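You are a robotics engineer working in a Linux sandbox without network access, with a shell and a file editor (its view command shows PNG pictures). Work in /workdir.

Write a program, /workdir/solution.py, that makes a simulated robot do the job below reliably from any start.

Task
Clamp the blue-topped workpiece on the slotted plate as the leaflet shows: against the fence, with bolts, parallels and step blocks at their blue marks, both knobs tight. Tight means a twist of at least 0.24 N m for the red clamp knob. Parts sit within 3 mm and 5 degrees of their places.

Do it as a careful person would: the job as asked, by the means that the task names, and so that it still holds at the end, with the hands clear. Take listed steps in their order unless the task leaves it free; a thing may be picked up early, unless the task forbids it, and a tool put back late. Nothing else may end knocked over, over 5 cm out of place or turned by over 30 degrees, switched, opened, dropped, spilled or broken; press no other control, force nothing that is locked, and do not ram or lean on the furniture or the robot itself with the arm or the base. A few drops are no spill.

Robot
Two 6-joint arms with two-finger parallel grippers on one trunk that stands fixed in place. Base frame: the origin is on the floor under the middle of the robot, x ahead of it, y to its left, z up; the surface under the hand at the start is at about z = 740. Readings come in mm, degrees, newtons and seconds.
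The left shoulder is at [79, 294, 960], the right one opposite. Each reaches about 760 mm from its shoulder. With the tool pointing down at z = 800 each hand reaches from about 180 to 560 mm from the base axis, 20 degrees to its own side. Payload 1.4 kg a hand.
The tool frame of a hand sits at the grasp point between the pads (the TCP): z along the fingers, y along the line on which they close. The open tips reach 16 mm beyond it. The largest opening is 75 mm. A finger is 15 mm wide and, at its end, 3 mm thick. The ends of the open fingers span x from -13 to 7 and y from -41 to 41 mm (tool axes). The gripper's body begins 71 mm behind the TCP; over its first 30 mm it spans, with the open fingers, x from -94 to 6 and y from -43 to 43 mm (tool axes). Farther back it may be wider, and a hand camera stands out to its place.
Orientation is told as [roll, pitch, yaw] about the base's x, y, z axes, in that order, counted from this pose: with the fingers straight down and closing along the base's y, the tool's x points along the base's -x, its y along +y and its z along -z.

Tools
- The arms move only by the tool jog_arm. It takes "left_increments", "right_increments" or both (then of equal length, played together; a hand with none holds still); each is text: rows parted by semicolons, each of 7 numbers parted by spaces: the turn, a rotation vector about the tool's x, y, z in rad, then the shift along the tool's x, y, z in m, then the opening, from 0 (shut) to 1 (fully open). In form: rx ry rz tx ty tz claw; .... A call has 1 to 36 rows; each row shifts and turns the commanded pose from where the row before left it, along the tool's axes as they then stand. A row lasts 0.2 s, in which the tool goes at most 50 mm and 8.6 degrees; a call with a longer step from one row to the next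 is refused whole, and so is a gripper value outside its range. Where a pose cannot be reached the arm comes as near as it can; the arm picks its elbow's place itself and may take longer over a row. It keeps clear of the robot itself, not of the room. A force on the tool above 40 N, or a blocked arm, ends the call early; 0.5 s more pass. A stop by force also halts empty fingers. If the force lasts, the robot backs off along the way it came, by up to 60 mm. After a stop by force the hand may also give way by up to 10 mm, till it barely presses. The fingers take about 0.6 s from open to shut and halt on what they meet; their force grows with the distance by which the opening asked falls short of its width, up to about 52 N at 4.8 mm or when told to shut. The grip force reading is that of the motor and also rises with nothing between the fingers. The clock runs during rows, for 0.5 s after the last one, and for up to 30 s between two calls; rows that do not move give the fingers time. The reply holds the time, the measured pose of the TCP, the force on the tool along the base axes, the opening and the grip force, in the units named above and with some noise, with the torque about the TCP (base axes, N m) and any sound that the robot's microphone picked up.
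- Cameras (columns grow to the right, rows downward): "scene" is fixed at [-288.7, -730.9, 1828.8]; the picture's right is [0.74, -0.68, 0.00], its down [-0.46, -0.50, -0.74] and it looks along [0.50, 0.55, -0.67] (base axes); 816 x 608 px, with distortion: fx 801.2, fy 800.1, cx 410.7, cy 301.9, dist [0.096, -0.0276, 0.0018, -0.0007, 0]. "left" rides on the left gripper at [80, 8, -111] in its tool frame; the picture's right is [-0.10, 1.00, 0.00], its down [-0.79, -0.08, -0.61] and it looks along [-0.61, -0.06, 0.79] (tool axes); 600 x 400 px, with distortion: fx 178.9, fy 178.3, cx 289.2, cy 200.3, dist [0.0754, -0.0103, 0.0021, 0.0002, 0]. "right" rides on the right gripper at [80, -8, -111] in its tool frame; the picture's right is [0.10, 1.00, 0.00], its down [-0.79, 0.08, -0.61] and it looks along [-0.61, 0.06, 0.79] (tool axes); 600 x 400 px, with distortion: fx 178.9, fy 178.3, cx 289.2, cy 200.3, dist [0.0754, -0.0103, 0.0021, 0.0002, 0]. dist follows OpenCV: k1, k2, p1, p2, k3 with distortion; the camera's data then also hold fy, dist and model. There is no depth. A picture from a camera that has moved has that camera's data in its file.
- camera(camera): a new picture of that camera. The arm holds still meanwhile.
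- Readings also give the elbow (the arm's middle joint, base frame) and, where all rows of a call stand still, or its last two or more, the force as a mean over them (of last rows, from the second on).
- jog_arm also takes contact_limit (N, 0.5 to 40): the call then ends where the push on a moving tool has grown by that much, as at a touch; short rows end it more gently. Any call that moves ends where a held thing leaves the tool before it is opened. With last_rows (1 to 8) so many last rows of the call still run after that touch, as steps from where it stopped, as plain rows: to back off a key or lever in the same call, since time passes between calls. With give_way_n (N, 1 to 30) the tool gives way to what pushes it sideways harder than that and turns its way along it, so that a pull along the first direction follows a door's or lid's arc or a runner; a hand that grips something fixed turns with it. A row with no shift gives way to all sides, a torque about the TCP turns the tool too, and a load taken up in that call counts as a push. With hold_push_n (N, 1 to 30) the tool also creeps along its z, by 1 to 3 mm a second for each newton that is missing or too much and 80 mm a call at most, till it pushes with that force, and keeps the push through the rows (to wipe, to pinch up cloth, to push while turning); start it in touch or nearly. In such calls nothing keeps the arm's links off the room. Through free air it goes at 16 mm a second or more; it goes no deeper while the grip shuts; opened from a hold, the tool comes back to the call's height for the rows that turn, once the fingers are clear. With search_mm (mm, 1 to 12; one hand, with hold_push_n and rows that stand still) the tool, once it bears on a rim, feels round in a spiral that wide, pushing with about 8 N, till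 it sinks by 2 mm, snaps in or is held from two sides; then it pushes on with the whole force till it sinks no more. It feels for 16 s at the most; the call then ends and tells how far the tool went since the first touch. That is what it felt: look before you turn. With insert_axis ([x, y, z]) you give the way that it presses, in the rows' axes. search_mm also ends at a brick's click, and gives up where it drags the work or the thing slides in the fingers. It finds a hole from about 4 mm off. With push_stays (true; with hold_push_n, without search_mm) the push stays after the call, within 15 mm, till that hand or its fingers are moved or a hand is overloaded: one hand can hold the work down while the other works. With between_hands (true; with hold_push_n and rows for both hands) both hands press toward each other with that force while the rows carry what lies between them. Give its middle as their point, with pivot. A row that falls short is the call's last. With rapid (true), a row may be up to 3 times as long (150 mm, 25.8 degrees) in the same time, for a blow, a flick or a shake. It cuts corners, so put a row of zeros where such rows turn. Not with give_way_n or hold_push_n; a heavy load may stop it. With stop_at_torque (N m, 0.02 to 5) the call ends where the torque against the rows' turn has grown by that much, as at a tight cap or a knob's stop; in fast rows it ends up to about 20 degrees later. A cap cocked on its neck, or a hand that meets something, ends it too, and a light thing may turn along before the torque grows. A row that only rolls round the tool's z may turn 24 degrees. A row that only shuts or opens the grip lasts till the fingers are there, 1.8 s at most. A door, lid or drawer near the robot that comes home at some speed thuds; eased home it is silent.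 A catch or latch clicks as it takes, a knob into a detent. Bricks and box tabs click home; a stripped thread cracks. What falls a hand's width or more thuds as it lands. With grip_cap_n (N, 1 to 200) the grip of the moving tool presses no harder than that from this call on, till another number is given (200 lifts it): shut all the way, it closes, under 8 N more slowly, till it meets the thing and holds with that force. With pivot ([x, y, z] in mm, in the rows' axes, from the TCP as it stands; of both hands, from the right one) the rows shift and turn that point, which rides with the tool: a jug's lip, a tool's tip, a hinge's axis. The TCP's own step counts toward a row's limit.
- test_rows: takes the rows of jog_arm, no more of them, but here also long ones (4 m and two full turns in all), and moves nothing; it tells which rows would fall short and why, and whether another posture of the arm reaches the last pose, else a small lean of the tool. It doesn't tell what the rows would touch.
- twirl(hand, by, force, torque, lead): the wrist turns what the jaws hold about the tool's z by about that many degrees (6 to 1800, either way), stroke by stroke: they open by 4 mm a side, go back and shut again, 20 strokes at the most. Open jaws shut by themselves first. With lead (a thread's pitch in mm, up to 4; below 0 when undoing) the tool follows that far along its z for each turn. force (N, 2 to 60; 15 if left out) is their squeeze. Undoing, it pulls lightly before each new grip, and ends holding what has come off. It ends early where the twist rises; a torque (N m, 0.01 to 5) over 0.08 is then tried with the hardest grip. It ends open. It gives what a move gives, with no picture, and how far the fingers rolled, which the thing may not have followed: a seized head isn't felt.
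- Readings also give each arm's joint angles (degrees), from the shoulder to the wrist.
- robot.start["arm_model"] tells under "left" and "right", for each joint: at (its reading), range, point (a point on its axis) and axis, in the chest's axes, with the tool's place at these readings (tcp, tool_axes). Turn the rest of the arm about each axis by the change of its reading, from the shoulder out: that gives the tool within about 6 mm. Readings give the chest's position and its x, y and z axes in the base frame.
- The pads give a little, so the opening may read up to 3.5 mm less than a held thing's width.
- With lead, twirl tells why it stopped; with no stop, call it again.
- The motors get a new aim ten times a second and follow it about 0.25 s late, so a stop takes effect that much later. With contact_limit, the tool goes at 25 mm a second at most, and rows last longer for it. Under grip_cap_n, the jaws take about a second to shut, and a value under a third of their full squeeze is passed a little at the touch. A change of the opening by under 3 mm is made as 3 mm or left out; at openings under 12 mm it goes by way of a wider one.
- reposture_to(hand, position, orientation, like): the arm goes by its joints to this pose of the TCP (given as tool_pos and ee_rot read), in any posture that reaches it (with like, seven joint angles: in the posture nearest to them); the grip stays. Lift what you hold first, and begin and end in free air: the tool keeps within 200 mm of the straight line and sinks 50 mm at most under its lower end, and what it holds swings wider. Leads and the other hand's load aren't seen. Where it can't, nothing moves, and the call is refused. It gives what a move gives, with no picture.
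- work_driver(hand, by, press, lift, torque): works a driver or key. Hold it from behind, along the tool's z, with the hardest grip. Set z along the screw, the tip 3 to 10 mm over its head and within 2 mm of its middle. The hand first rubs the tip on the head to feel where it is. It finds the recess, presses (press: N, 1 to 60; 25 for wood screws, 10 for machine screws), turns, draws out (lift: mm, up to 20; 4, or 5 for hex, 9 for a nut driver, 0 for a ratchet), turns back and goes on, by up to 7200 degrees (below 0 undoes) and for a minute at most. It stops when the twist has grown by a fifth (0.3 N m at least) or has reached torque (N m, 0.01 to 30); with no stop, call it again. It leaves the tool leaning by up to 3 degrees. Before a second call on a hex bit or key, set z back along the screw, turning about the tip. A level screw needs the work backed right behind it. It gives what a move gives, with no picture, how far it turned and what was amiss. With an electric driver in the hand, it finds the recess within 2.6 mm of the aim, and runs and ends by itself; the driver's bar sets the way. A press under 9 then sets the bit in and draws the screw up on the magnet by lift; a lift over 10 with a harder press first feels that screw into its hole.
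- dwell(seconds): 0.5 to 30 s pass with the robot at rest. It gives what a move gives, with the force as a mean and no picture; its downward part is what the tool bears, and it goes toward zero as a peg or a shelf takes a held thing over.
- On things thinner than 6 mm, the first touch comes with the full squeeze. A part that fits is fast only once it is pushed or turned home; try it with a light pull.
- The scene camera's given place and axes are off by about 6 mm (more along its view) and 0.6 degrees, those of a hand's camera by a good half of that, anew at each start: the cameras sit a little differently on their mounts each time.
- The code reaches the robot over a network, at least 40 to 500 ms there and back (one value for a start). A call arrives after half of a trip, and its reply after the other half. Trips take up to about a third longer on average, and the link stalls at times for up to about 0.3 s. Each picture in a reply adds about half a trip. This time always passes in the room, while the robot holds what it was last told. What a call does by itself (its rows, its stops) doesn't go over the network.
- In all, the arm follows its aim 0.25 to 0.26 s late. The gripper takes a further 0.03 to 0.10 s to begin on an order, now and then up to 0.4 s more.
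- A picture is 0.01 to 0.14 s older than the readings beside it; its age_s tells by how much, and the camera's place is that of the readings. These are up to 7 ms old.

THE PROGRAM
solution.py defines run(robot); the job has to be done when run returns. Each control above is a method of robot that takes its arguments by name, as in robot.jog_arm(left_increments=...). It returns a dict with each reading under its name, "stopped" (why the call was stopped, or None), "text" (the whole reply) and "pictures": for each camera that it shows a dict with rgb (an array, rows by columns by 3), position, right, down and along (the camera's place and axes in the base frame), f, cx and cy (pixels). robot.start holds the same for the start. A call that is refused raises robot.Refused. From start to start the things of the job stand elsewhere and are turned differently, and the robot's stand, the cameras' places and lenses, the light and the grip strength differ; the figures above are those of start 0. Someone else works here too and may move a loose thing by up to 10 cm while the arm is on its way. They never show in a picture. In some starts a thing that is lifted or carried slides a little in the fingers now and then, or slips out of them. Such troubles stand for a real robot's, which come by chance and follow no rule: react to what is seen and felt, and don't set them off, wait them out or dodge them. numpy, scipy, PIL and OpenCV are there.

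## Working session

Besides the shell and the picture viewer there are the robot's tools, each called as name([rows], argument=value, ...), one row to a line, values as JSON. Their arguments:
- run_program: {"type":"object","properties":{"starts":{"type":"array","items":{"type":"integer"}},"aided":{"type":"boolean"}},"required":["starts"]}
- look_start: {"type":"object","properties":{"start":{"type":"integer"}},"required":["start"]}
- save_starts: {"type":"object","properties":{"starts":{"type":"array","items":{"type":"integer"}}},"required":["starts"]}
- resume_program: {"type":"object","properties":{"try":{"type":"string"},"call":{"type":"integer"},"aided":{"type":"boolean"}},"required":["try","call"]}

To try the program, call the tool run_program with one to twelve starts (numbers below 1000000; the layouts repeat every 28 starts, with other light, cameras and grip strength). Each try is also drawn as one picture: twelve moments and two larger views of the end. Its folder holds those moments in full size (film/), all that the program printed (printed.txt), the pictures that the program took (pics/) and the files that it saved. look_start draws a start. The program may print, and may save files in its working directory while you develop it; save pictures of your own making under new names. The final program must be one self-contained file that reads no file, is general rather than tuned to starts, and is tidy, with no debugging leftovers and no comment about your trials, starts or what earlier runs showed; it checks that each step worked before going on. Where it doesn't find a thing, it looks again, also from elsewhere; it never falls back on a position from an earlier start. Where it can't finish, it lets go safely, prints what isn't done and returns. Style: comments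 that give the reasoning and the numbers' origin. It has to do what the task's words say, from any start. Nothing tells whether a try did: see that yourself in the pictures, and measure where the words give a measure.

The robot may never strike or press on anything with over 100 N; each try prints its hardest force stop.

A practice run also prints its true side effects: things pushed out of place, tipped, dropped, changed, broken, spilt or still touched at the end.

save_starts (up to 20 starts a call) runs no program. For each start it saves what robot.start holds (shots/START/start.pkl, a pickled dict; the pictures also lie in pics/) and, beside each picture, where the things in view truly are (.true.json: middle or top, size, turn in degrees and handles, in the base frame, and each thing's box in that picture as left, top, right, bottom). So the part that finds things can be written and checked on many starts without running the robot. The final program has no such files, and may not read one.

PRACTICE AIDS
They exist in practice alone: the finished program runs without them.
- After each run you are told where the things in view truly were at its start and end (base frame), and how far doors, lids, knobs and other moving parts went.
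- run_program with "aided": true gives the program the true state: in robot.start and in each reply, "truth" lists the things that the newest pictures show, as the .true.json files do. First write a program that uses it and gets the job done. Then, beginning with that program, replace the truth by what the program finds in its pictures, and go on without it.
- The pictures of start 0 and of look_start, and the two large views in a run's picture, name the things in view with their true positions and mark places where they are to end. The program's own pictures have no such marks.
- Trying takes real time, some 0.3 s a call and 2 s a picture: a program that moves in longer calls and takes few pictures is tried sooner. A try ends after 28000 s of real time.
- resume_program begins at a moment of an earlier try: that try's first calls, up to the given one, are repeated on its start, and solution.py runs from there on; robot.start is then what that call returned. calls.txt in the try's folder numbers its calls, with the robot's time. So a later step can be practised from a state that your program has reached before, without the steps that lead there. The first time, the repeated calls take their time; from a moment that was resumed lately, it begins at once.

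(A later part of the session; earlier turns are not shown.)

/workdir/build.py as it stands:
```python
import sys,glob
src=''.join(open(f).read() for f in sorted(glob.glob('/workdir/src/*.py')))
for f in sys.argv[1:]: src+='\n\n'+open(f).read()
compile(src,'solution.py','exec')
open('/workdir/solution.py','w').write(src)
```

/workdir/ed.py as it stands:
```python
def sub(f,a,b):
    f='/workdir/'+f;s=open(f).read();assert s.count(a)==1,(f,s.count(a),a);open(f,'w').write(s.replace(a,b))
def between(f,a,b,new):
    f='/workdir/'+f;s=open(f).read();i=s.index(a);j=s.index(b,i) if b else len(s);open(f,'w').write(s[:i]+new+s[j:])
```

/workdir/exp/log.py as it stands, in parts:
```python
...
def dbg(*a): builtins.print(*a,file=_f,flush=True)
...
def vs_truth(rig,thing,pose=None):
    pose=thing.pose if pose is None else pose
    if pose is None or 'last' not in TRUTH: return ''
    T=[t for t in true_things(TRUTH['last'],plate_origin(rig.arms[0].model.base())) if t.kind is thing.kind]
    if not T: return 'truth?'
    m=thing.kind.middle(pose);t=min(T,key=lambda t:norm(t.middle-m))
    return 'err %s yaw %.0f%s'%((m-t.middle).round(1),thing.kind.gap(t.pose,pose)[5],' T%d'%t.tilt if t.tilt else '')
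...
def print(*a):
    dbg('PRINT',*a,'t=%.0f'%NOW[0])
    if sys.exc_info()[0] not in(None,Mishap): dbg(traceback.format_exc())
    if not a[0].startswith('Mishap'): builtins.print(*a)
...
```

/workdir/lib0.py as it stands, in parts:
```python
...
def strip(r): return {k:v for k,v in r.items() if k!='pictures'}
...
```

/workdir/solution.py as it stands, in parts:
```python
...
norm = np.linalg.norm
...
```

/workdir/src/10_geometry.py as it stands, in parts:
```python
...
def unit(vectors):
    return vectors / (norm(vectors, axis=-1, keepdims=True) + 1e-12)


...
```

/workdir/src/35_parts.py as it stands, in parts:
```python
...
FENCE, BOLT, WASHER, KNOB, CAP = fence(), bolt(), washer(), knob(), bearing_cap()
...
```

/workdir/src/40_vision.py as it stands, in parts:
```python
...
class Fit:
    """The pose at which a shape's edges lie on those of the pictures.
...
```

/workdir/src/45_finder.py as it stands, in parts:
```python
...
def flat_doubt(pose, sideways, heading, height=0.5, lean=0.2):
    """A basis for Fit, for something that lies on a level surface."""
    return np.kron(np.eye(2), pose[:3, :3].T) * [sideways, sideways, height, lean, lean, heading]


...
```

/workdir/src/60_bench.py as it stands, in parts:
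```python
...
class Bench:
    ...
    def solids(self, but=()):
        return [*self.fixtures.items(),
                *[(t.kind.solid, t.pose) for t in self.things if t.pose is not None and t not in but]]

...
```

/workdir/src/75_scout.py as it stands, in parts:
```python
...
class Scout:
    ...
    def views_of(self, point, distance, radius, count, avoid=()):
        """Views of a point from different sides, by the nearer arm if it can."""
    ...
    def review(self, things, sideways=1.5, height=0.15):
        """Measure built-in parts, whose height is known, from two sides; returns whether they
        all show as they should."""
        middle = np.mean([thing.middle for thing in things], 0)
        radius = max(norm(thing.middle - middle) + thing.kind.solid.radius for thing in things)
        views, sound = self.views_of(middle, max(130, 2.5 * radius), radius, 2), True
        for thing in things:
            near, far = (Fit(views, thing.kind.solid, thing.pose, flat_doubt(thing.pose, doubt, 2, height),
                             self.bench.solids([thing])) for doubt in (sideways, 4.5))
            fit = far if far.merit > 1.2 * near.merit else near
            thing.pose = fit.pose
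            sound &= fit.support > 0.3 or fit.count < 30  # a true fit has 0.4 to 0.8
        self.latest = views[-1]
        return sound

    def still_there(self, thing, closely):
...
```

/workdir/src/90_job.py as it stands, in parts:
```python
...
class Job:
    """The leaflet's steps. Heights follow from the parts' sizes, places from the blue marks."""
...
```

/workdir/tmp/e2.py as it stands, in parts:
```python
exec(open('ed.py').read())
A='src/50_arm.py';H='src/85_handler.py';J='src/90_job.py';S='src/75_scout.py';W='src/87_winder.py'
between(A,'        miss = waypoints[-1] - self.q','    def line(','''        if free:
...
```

View /workdir/tmp/m419.png

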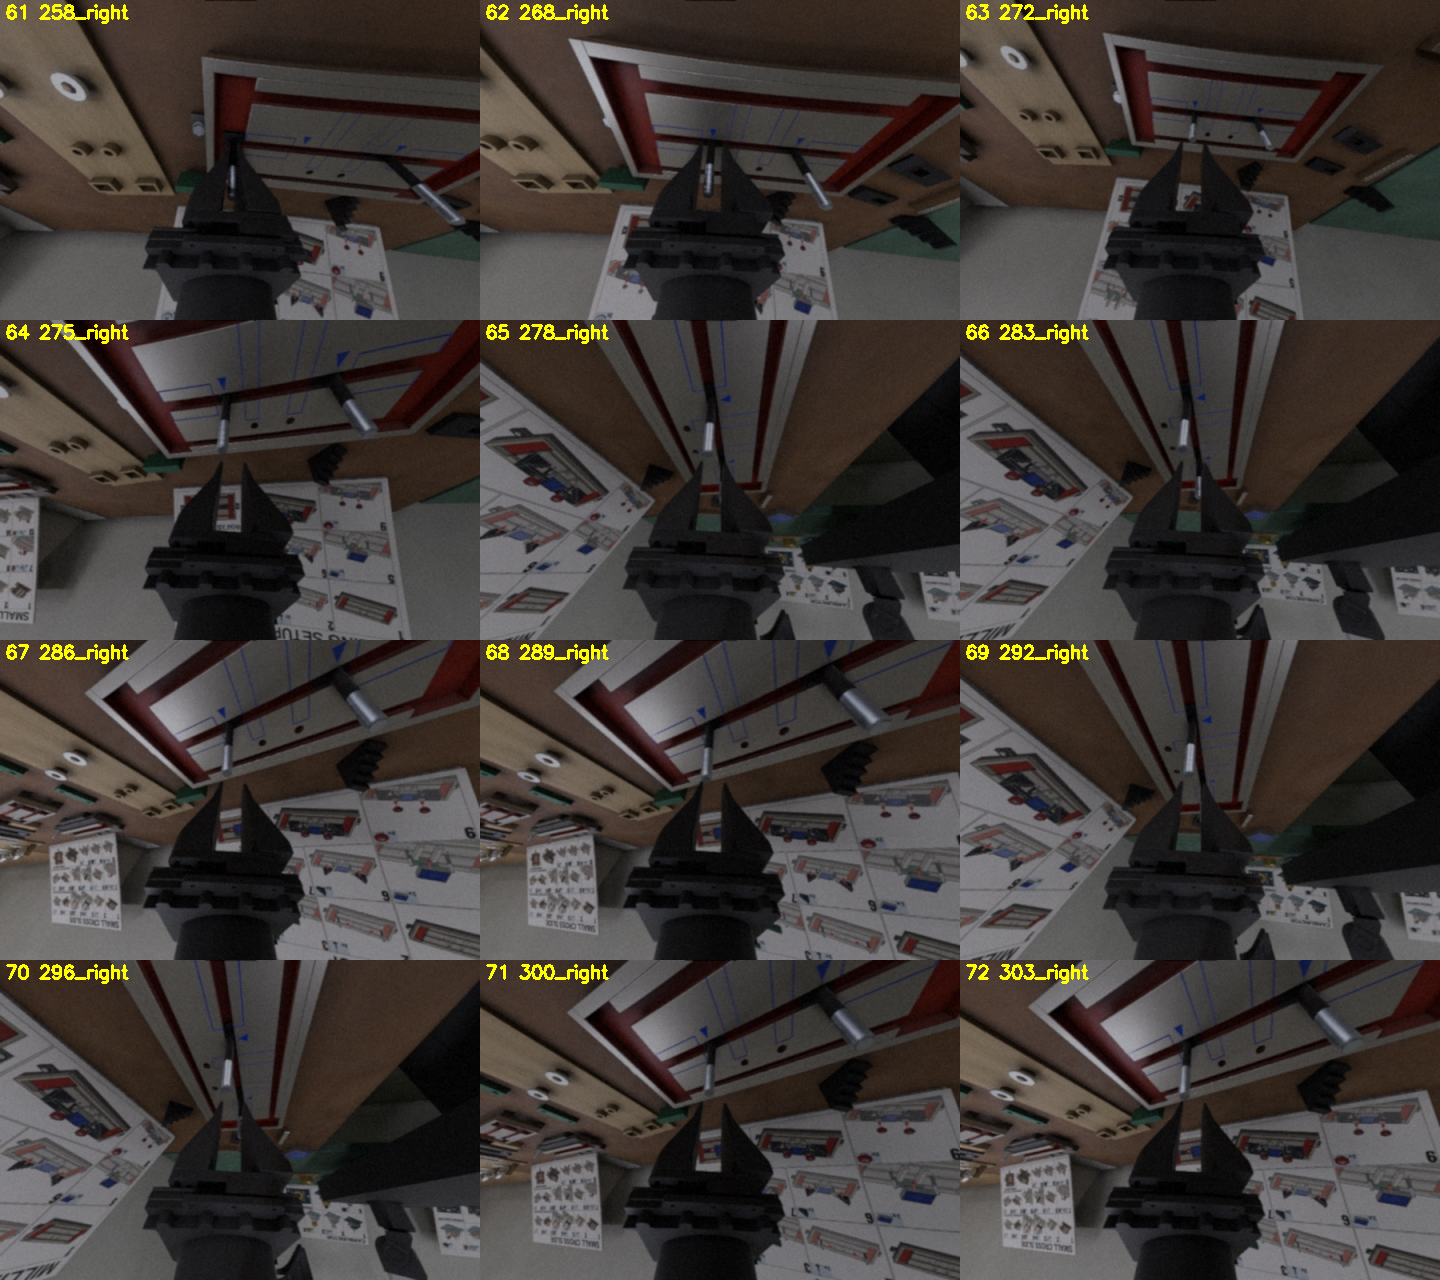

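```bash
cd /workdir && grep -n "def look" -A48 src/70_rig.py; grep -n "class Thing" -A32 src/60_bench.py; sed -n 80,140p exp/log.py | cut -c1-260; grep -h "review" runs/05[0-3]_*/dbg.txt | head -3
```

```text
192:    def look(self, arm, point, distance, **wishes):
193-        """A list with one view of the point; it is empty where the arm has no view of it."""
194-        for extra in (0, 30, 70, 130):
195-            q = self.viewpoint(arm, np.array(point, float), distance + extra, **wishes)
196-            if q is not None:
197-                with contextlib.suppress(Mishap):  # an arm that is stopped tries from farther off
198-                    self.travel(arm, q)
199-                    return [self.snap(arm)]
200-        return []
def _Sw(self,views,*a,**k):
    _S(self,views,*a,**k)
    if len(views)==1 and sys._getframe(1).f_code.co_name=='track': dbg('     sight c=%.2f s=%.2f n=%d'%(self.contrast,self.fit.support,self.fit.count))
import sys
Sighting.__init__=_Sw
_wrap(Handler,'fit_load',lambda s,f,arm,v,*sp:(lambda g:dbg('     load s=%.2f n=%d'%(f.support,f.count),untwist(inv(arm.tool)@f.pose@inv(arm.hold)).round(1),'d2=%.0f'%(g@f.information@g)))(untwist(inv(arm.tool@arm.hold)@f.pose)))
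_wrap(Handler,'see_load',lambda s,r,arm,**k:dbg('   see_load','SLID' if r else '',P6(arm.tool@arm.hold),vs_truth(s.rig,arm.load,arm.tool@arm.hold)))
_wrap(Handler,'feel_load',lambda s,r,arm,pose,*a,**k:dbg('  feel_load',P6(arm.tool@arm.hold),vs_truth(s.rig,arm.load,arm.tool@arm.hold)))
_wrap(Handler,'approach',lambda s,r,arm,pose,*a,**k:dbg('  approach ->%.1f'%s.height(arm,pose),P6(arm.tool@arm.hold),'F',arm.reply[arm.name+'_force']))
def _pk(s,t,m):
    tl=m.start@inv(m.hold);dbg(' pick',t.kind.name,m.arm.name,'cost %.1f w %.0f'%(m.cost,m.width),'tilt %.0f'%np.degrees(np.arccos(-tl[2,2])),'q',m.arm.joints(tl).round(),'hold',untwist(m.hold).round(),'to',P6(m.end))
_wrap(Handler,'straddle',lambda *a:None,_pk)
_wrap(Handler,'push',lambda s,r,arm,*a,**k:dbg('  push short',r.round(1),P6(arm.tool@arm.hold)))
_wrap(Scout,'review',lambda s,r,T,*a,**k:[dbg('  review',t.kind.name,P6(t.pose),vs_truth(s.rig,t),'' if r else 'UNSOUND') for t in T])
_wrap(Job,'do',lambda s,r,kind,end,*a:dbg('DONE',kind.name,end,(kind,end) in s.placed and P6(s.placed[kind,end].pose),'call',CALLS[0],'t=%.0f cpu %.0f'%(NOW[0],_time.process_time())),lambda s,kind,end,*a:dbg('STEP',kind.name,end))
_wrap(Handler,'touch_down',lambda s,r,arm,pose,*a:dbg('  touch_down off %.1f'%r,P6(arm.tool@arm.hold),'aim',P6(pose)))
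_wrap(Winder,'swing',lambda s,r,a,b,free=False,corrected=False:free or dbg('   wind %d'%b,'miss',s.arm.miss(s.tool(b),Handler.PAD_MIDDLE).round(1),'F',s.arm.reply[s.arm.name+'_force'],'T',s.arm.reply[s.arm.name+'_wrist_torque'],'w',s.arm.opening))
for _n_ in ('build','inspect'):
    def _mk(f):
        def g(self):
            try: f(self)
            except Mishap: raise
            except Exception: dbg(traceback.format_exc());raise
        return g
    setattr(Job,_n_,_mk(getattr(Job,_n_)))
def print(*a):
    dbg('PRINT',*a,'t=%.0f'%NOW[0])
    if sys.exc_info()[0] not in(None,Mishap): dbg(traceback.format_exc())
    if not a[0].startswith('Mishap'): builtins.print(*a)
CHECK={};RESUME=None
FIX=dict(plate=PLATE,board=BOARD,leaflet=LEAFLET,beam=BEAM,tall=TALL_ZONE,lz=LEAFLET_ZONE);FIXN={v:k for k,v in FIX.items()}
def save_state(job,name):
    b=job.bench
    CHECK[name]=dict(call=CALLS[0],n=_n[0],arms=[dict({k:v for k,v in vars(a).items() if k in('q','play','command','lead','bias','claw','brown','width')},state=a.model.state,cov=a.model.covariance) for a in job.rig.arms],
      things=[t.pose for t in b.things],placed={(k.name,e):b.things.index(t) for (k,e),t in job.placed.items()},litter=np.packbits(b.litter),fixtures={FIXN[s]:p for s,p in b.fixtures.items() if s in FIXN},zones={FIXN[s]:p for s,p in b.zones.items() if s in FIX
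    CHECK[name]=pickle.loads(pickle.dumps(CHECK[name]));pickle.dump(CHECK,open('check.pkl','wb'))
def load_state(job,S):
    b=job.bench;K={k.name:k for k in Bench.PARTS}
    for a,s in zip(job.rig.arms,S['arms']):
        a.model.state=s.pop('state');a.model.covariance=s.pop('cov');vars(a).update(s)
    for t,p in zip(b.things,S['things']): t.pose=p
    job.placed.update({(K[k],e):b.things[i] for (k,e),i in S['placed'].items()})
    b.litter=np.unpackbits(S['litter'])[:b.litter.size].reshape(b.litter.shape)>0
    b.fixtures={FIX[k]:p for k,p in S['fixtures'].items()};b.zones={FIX[k]:p for k,p in S['zones'].items()};b.begun=True;CALLS[0]=S['call']
    for k,e,g,_ in job.steps():
        if (k,e) not in job.placed: break
        job.placed[k,e].goal=g;job.placed[k,e].last_known=job.placed[k,e].pose
_do=Job.do
def _dow(self,kind,end,*a):
    save_state(self,'%s%d'%(kind.name,end));_do(self,kind,end,*a);save_state(self,'last')
Job.do=_dow
def run(robot):
    job=Job(Spy(robot))
    if RESUME: load_state(job,pickle.loads(RESUME));job.scout.survey=lambda:None
    try: job.run()
    except Exception: dbg(traceback.format_exc());builtins.print(traceback.format_exc()[-100:])
    finally: dump(q=np.array(LOGQ),sync=np.array(SYNC))
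_hr=Handler.headroom;_H=[0]
def _hrw(s,*a):
    _H[0]=_hr(s,*a);return _H[0]
Handler.headroom=_hrw
  review bolt (0.1 43.0 -13.6 yaw 89.8 tilt 0.1) err [0.1 0.  0.4] yaw 1
  review bolt (0.4 -42.1 -13.6 yaw 89.9 tilt 0.1) err [ 0.4 -0.   0.4] yaw -0
  review fence (31.9 -0.1 -10.2 yaw -89.8 tilt 0.0) err [-0.1 -0.1 -0.2] yaw 0
```

```bash
cd /workdir && grep -n "def viewpoint" -A38 src/70_rig.py; grep -n "class Thing" -A32 src/*.py | cut -d- -f3- | head -45; grep -c UNSOUND runs/05[0-3]_*/dbg.txt runs/04[5-9]_*/dbg.txt | grep -v ":0"; grep -h UNSOUND runs/05[0-3]_*/dbg.txt runs/04[5-9]_*/dbg.txt | cut -c1-110 | head -20
```

```text
160:    def viewpoint(self, arm, point, distance, radius=40, heading=None, tilt=0, avoid=()):
161-        """Joint angles from which the camera sees `point` clear of the fingers, or None.
162-
163-        The line of sight is about `tilt` from the vertical, and unlike those of the views in
164-        `avoid`.
165-        """
166-        poses, pairs = hand_poses(np.arange(-180, 180, 15), np.arange(-30, 61, 10))
167-        # Between the picture's upper edge and the fingertips there are 44 degrees of free sight.
168-        half = min(np.degrees(np.arctan(radius / distance)), 21)
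169-        down = np.tan(np.radians(np.linspace(half - 5, 35 - half, 3)))
170-        rays = unit(np.array([(-x, y, 1) for x in down for y in (-0.45, 0, 0.45)]))
171-        mount = arm.model.mount()[:3, 3]
172-        tools = np.repeat(poses, len(rays), 0)
173-        pairs, rays = np.repeat(pairs, len(rays), 0), np.tile(rays, (len(poses), 1))
174-        sight = np.einsum("nij,nj->ni", tools[:, :3, :3], rays)
175-        tools[:, :3, 3] = point - distance * sight - tools[:, :3, :3] @ mount
176-        q = arm.joints(tools)
177-        cost = comfort(q) + arm.distrust(q) + abs(np.nan_to_num(q) - arm.q).max(1) / 120 + abs(rays[:, 1])
178-        cost += abs(np.degrees(np.arccos(-sight[:, 2].clip(-1, 1))) - tilt) / 15
179-        if heading is not None:
180-            cost += abs((pairs[:, 0] - heading + 180) % 360 - 180) / 20
181-        for view in avoid:
182-            cost += 4 * np.exp(-(norm(sight - unit(point - view.eye), axis=1) / 0.5) ** 2)
183-        for solid, pose in self.bench.fixtures.items():
184-            eyes = apply(inv(pose), point - distance * sight)
185-            middle, front = apply(inv(pose), point + [[0, 0, 5], [-radius / 2, 0, 5]])
186-            cost[solid.hides(eyes, middle)] += np.inf if solid is BEAM else 2
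187-            cost[solid.hides(eyes, front)] += 4 if solid is BEAM else 2
188-        best = np.argsort(cost)[:min(300, np.isfinite(cost).sum())]
189-        best = best[self.room(arm, self.bench.relief(floor=CRUISE), tools[best], 10) >= 12]
190-        return q[best[0]] if len(best) else None
191-
192-    def look(self, arm, point, distance, **wishes):
193-        """A list with one view of the point; it is empty where the arm has no view of it."""
194-        for extra in (0, 30, 70, 130):
195-            q = self.viewpoint(arm, np.array(point, float), distance + extra, **wishes)
196-            if q is not None:
197-                with contextlib.suppress(Mishap):  # an arm that is stopped tries from farther off
198-                    self.travel(arm, q)
src/35_parts.py:118:class Thing:
    def __init__(self, kind, pose=None):
        self.kind, self.pose = kind, pose  # no pose: it is not found, or it is in a hand
        self.goal = None  # where it is to be built in, once that is settled
        self.last_known = None  # its pose when it was last seen clearly or handled
        self.not_at = []  # the poses at which it has been missed

    @property
    def middle(self):
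        return self.kind.middle(self.pose)

    def near_goal(self):
        return (self.pose is not None and self.goal is not None
                and norm((self.middle - self.kind.middle(self.goal))[:2]) < 15)

    def error(self):
        """How far it is off its goal, in mm or in twice as many degrees."""
        gap = self.kind.gap(self.pose, self.goal)
        return max(norm(gap[:3]), norm(gap[3:]) / 2)

    def nearly_placed(self):
        """Whether it stands on the right support, the right way round, and just needs shifting."""
        return self.near_goal() and self.error() < 8 and abs(self.middle - self.kind.middle(self.goal))[Z] < 2.5

    def overlaps(self, other):
        """Whether another part, as it was sighted, would reach well into this one."""
        depth = self.kind.solid.distance(apply(inv(self.pose) @ other.pose, other.kind.skin))
        return (depth < -2).mean() > 0.04 or norm(self.middle - other.middle) < 9


ACROSS_X, ACROSS_Y, ACROSS_Z = turn(Z, 90), np.eye(4), turn(X, 90)
WHITE = np.array([0.33, 0.33, 0.33])

runs/053_start368/dbg.txt:1
runs/053_start372/dbg.txt:4
runs/053_start375/dbg.txt:1
  review parallel (-10.4 22.6 0.0 yaw 88.6 tilt 0.1) err [0.6 0.6 0. ] yaw -0 UNSOUND
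  review workpiece (0.1 0.3 16.0 yaw 90.4 tilt 0.9) err [ 0.2  0.3 -0. ] yaw 0 UNSOUND
  review step block (0.3 77.6 -0.2 yaw 87.7 tilt 0.0) err [ 0.3 -0.4  0.3] yaw -132 T90 UNSOUND
  review strap (-0.1 54.2 36.0 yaw 91.2 tilt 0.0) err [-0.1  0.2 -0. ] yaw -1 UNSOUND
  review knob (-0.2 43.0 50.1 yaw 140.8 tilt 0.0) err [-0.3  0.   0.1] yaw -0 UNSOUND
  review knob (0.3 -41.9 49.0 yaw 168.0 tilt 0.0) err [ 0.3 -0.9 -1. ] yaw -0 UNSOUND
```

```bash
cd /workdir && export OMP_NUM_THREADS=1 && python - <<'E'
from ed import *
sub('src/35_parts.py','''        self.not_at = []  # the poses at which it has been missed
''','''        self.not_at = []  # the poses at which it has been missed
        self.unclear = []  # the views since it last showed clearly in its place
''')
sub('src/75_scout.py','''        views, sound = self.views_of(middle, max(130, 2.5 * radius), radius, 2), True
''','''        # Where a part did not show, the light or the background may be to blame: look otherwise.
        avoid = [view for thing in things for view in thing.unclear[-4:]]
        views = self.views_of(middle, max(130, 2.5 * radius), radius, 2, avoid)
''')
sub('src/75_scout.py','''            sound &= fit.support > 0.3 or fit.count < 30  # a true fit has 0.4 to 0.8
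        self.latest = views[-1]
        return sound
''','''            shows = fit.support > 0.3 or fit.count < 30  # a true fit has 0.4 to 0.8
            thing.unclear = [] if shows else thing.unclear + views
        self.latest = views[-1]
        return not any(thing.unclear for thing in things)
''')
E
cat > exp/bolts.py <<'E'
_steps=Job.steps
def _two(self):
    import itertools
    return itertools.islice(_steps(self),2)
Job.steps=_two
def _insp(self):
    for e in (1,-1):
        t=self.placed[BOLT,e];seen=[]
        for k in range(6):
            t.unclear=list(seen);p=t.pose
            V=[];vo=self.scout.views_of
            self.scout.views_of=lambda *a:(V.extend(vo(*a)),V)[1]
            ok=self.scout.review([t]);del self.scout.views_of
            F=Fit(V,t.kind.solid,t.pose,flat_doubt(t.pose,1.5,2,.15),self.bench.solids([t]))
            dbg('PRINT bolt',e,k,ok,'s %.2f n %d'%(F.support,F.count),[unit(t.middle-v.eye).round(1) for v in V],vs_truth(self.rig,t));seen+=V
Job.inspect=_insp
E
python build.py exp/truth.py exp/log.py exp/bolts.py; sed -n '/def review/,/return not any/p' src/75_scout.py
```

```text
    def review(self, things, sideways=1.5, height=0.15):
        """Measure built-in parts, whose height is known, from two sides; returns whether they
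        all show as they should."""
        middle = np.mean([thing.middle for thing in things], 0)
        radius = max(norm(thing.middle - middle) + thing.kind.solid.radius for thing in things)
        # Where a part did not show, the light or the background may be to blame: look otherwise.
        avoid = [view for thing in things for view in thing.unclear[-4:]]
        views = self.views_of(middle, max(130, 2.5 * radius), radius, 2, avoid)
        for thing in things:
            near, far = (Fit(views, thing.kind.solid, thing.pose, flat_doubt(thing.pose, doubt, 2, height),
                             self.bench.solids([thing])) for doubt in (sideways, 4.5))
            fit = far if far.merit > 1.2 * near.merit else near
            thing.pose = fit.pose
            shows = fit.support > 0.3 or fit.count < 30  # a true fit has 0.4 to 0.8
            thing.unclear = [] if shows else thing.unclear + views
        self.latest = views[-1]
        return not any(thing.unclear for thing in things)
```

run_program(starts=[419], aided=true)

```text
start 419: the program ran to its end; ended at 510 s after 318 calls; force stops 0; side effects: none; picture: runs/059_start419/film.png
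truly, at the start (base frame, mm): stop fence middle [485.0, -267.0, 759.0], turned 89.0 degrees; blue-topped workpiece middle [265.0, 219.0, 750.0], turned 149.0 degrees; slot bolt middle [517.0, -349.0, 787.0], turned -84.0 degrees; short parallel middle [316.0, 111.0, 748.0], turned -7.0 degrees; tall step block middle [526.0, -20.0, 762.0], turned -39.0 degrees; strap clamp middle [432.0, 116.0, 745.0], turned 70.0 degrees; thick washer middle [368.0, -365.0, 759.0], turned -84.0 degrees; slot bolt middle [524.0, -417.0, 787.0], turned -84.0 degrees; short parallel middle [474.0, 193.0, 748.0], turned 82.0 degrees; tall step block middle [553.0, 227.0, 762.0], turned 91.0 degrees; strap clamp middle [494.0, 113.0, 745.0], turned -105.0 degrees; thick washer middle [375.0, -433.0, 759.0], turned -84.0 degrees; red clamp knob middle [268.0, -260.0, 750.0], turned -146.0 degrees; red clamp knob middle [238.0, -389.0, 750.0], turned -51.0 degrees; clamping kit board middle [411.0, -395.0, 752.0], turned -84.0 degrees; knurled bowl nut middle [285.0, 565.0, 755.0], turned 0.0 degrees
truly, at the end (base frame, mm): stop fence middle [485.0, -267.0, 759.0], turned 89.0 degrees; blue-topped workpiece middle [265.0, 219.0, 750.0], turned 149.0 degrees; slot bolt middle [400.0, -67.0, 795.0], turned -90.0 degrees; short parallel middle [316.0, 111.0, 748.0], turned -7.0 degrees; tall step block middle [526.0, -20.0, 762.0], turned -39.0 degrees; strap clamp middle [432.0, 116.0, 745.0], turned 70.0 degrees; thick washer middle [368.0, -365.0, 759.0], turned -84.0 degrees; slot bolt middle [400.0, -153.0, 795.0], turned -90.0 degrees; short parallel middle [474.0, 193.0, 748.0], turned 82.0 degrees; tall step block middle [553.0, 227.0, 762.0], turned 91.0 degrees; strap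 clamp middle [494.0, 113.0, 745.0], turned -105.0 degrees; thick washer middle [375.0, -433.0, 759.0], turned -84.0 degrees; red clamp knob middle [268.0, -260.0, 750.0], turned -146.0 degrees; red clamp knob middle [238.0, -389.0, 750.0], turned -51.0 degrees; red sealing washer middle [230.0, 565.0, 758.0], turned 0.0 degrees; bearing cap middle [330.0, -505.0, 746.0], turned 0.0 degrees
Not done: fence not placed; parallel not placed; parallel not placed; workpiece not placed; step block not placed; step block not placed; strap not placed; strap not placed; washer not placed; washer not placed; knob not placed; knob not placed.
```

```bash
cd /workdir && grep -E "^PRINT|^Traceback" runs/059_start419/dbg.txt | cut -c1-170; grep -E "^  review" runs/059_start419/dbg.txt | head -5
```

```text
PRINT Mishap: a bolt does not sit in the fingers as it should. t=240
PRINT Mishap: a bolt does not show in its place. t=361
PRINT bolt 1 0 True s 0.40 n 176 [array([-0.3,  0.5, -0.8]), array([ 0.6,  0.1, -0.8])] err [0.9 0.  0.4] yaw -0
PRINT bolt 1 1 True s 0.48 n 173 [array([ 0.3, -0.5, -0.8]), array([-0.3, -0.6, -0.8])] err [ 0.4 -0.3  0.4] yaw -1
PRINT bolt 1 2 True s 0.39 n 174 [array([ 0.4,  0.7, -0.6]), array([-0.6,  0.1, -0.8])] err [ 0.8 -0.2  0.3] yaw -1
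PRINT bolt 1 3 True s 0.45 n 175 [array([-0.2,  0.5, -0.8]), array([ 0.6,  0.1, -0.8])] err [1.1 0.  0.3] yaw -0
PRINT bolt 1 4 True s 0.48 n 173 [array([ 0.3, -0.5, -0.8]), array([-0.3, -0.6, -0.8])] err [ 0.5 -0.4  0.2] yaw -1
PRINT bolt 1 5 True s 0.39 n 174 [array([-0.6,  0.1, -0.8]), array([ 0.4,  0.7, -0.6])] err [ 0.7 -0.1  0.2] yaw -1
PRINT bolt -1 0 True s 0.41 n 179 [array([ 0.5,  0.3, -0.8]), array([ 0.3, -0.5, -0.8])] err [0.2 0.  0.7] yaw -0
PRINT bolt -1 1 False s 0.27 n 180 [array([-0.3,  0.5, -0.8]), array([ 0.2,  0.8, -0.6])] err [ 0.9 -0.   0.6] yaw -1
PRINT bolt -1 2 True s 0.48 n 171 [array([-0.3, -0.6, -0.8]), array([ 0.8, -0.2, -0.6])] err [ 0.5 -0.2  0.5] yaw -1
PRINT bolt -1 3 True s 0.43 n 175 [array([ 0.3, -0.5, -0.8]), array([ 0.5,  0.3, -0.8])] err [0.3 0.1 0.5] yaw -1
PRINT bolt -1 4 True s 0.40 n 170 [array([-0.3,  0.5, -0.8]), array([-0.7,  0.3, -0.7])] err [ 1.  -0.2  0.5] yaw -1
PRINT bolt -1 5 True s 0.37 n 173 [array([ 0.2,  0.8, -0.6]), array([-0.3, -0.6, -0.8])] err [ 0.5 -0.   0.3] yaw -1
PRINT Not done: fence not placed; parallel not placed; parallel not placed; workpiece not placed; step block not placed; step block not placed; strap not placed; strap no
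  review bolt (0.7 42.9 -13.5 yaw -90.1 tilt 0.0) err [ 0.7 -0.1  0.5] yaw -0 
  review bolt (-0.1 -43.1 -13.5 yaw -89.9 tilt 0.0) err [-0.1 -0.1  0.5] yaw 0 UNSOUND
  review bolt (0.8 -42.9 -13.3 yaw 89.6 tilt 0.1) err [0.8 0.1 0.7] yaw -0 
  review bolt (1.0 43.0 -13.6 yaw -90.2 tilt 0.0) err [0.9 0.  0.4] yaw -0 
  review bolt (0.4 42.6 -13.6 yaw -90.8 tilt 0.1) err [ 0.4 -0.3  0.4] yaw -1 
```

```bash
cd /workdir && export OMP_NUM_THREADS=1 && python build.py && cp solution.py tmp/final_v3.py && diff tmp/final_v2.py solution.py; grep -nEi "dbg|truth|pickle|open\(|debug|trial|TODO|hook" solution.py | head -3
cat > judge.py <<'E'
# usage: judge.py < reply lines ; offsets of the true end places from the marks
import sys,re
import numpy as np
G={'stop fence':[(32,0,779)],'blue-topped workpiece':[(0,0,796)],'slot bolt':[(0,43,795.5),(0,-43,795.5)],'short parallel':[(-12.5,20,778),(-12.5,-20,778)],'tall step block':[(0,77.5,792),(0,-77.5,792)],'strap clamp':[(0,55,811),(0,-55,811)],'thick washer':[(0,43,818),(0,-43,818)],'red clamp knob':[(0,43,830),(0,-43,830)]}
for l in sys.stdin:
    T=[(n.strip(),np.array(eval(p)),float(a)) for n,p,a in re.findall(r'([a-z -]+) middle (\[[^]]*\]), turned (\S+)',l)]
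    if not T: continue
    f=[p for n,p,a in T if n=='stop fence'][0];o=np.array([round((f[0]-32)/10)*10,round(f[1]/10)*10,0])
    print(o[:2],' '.join('%s %.1f'%(n.split()[-1][:5],min(np.linalg.norm(p-o-g) for g in G[n])) for n,p,a in T if n in G))
E
```

```text
486a487
>         self.unclear = []  # the views since it last showed clearly in its place
1916c1917,1919
<         views, sound = self.views_of(middle, max(130, 2.5 * radius), radius, 2), True
---
>         # Where a part did not show, the light or the background may be to blame: look otherwise.
>         avoid = [view for thing in things for view in thing.unclear[-4:]]
>         views = self.views_of(middle, max(130, 2.5 * radius), radius, 2, avoid)
1922c1925,1926
<             sound &= fit.support > 0.3 or fit.count < 30  # a true fit has 0.4 to 0.8
---
>             shows = fit.support > 0.3 or fit.count < 30  # a true fit has 0.4 to 0.8
>             thing.unclear = [] if shows else thing.unclear + views
1924c1928
<         return sound
---
>         return not any(thing.unclear for thing in things)
```

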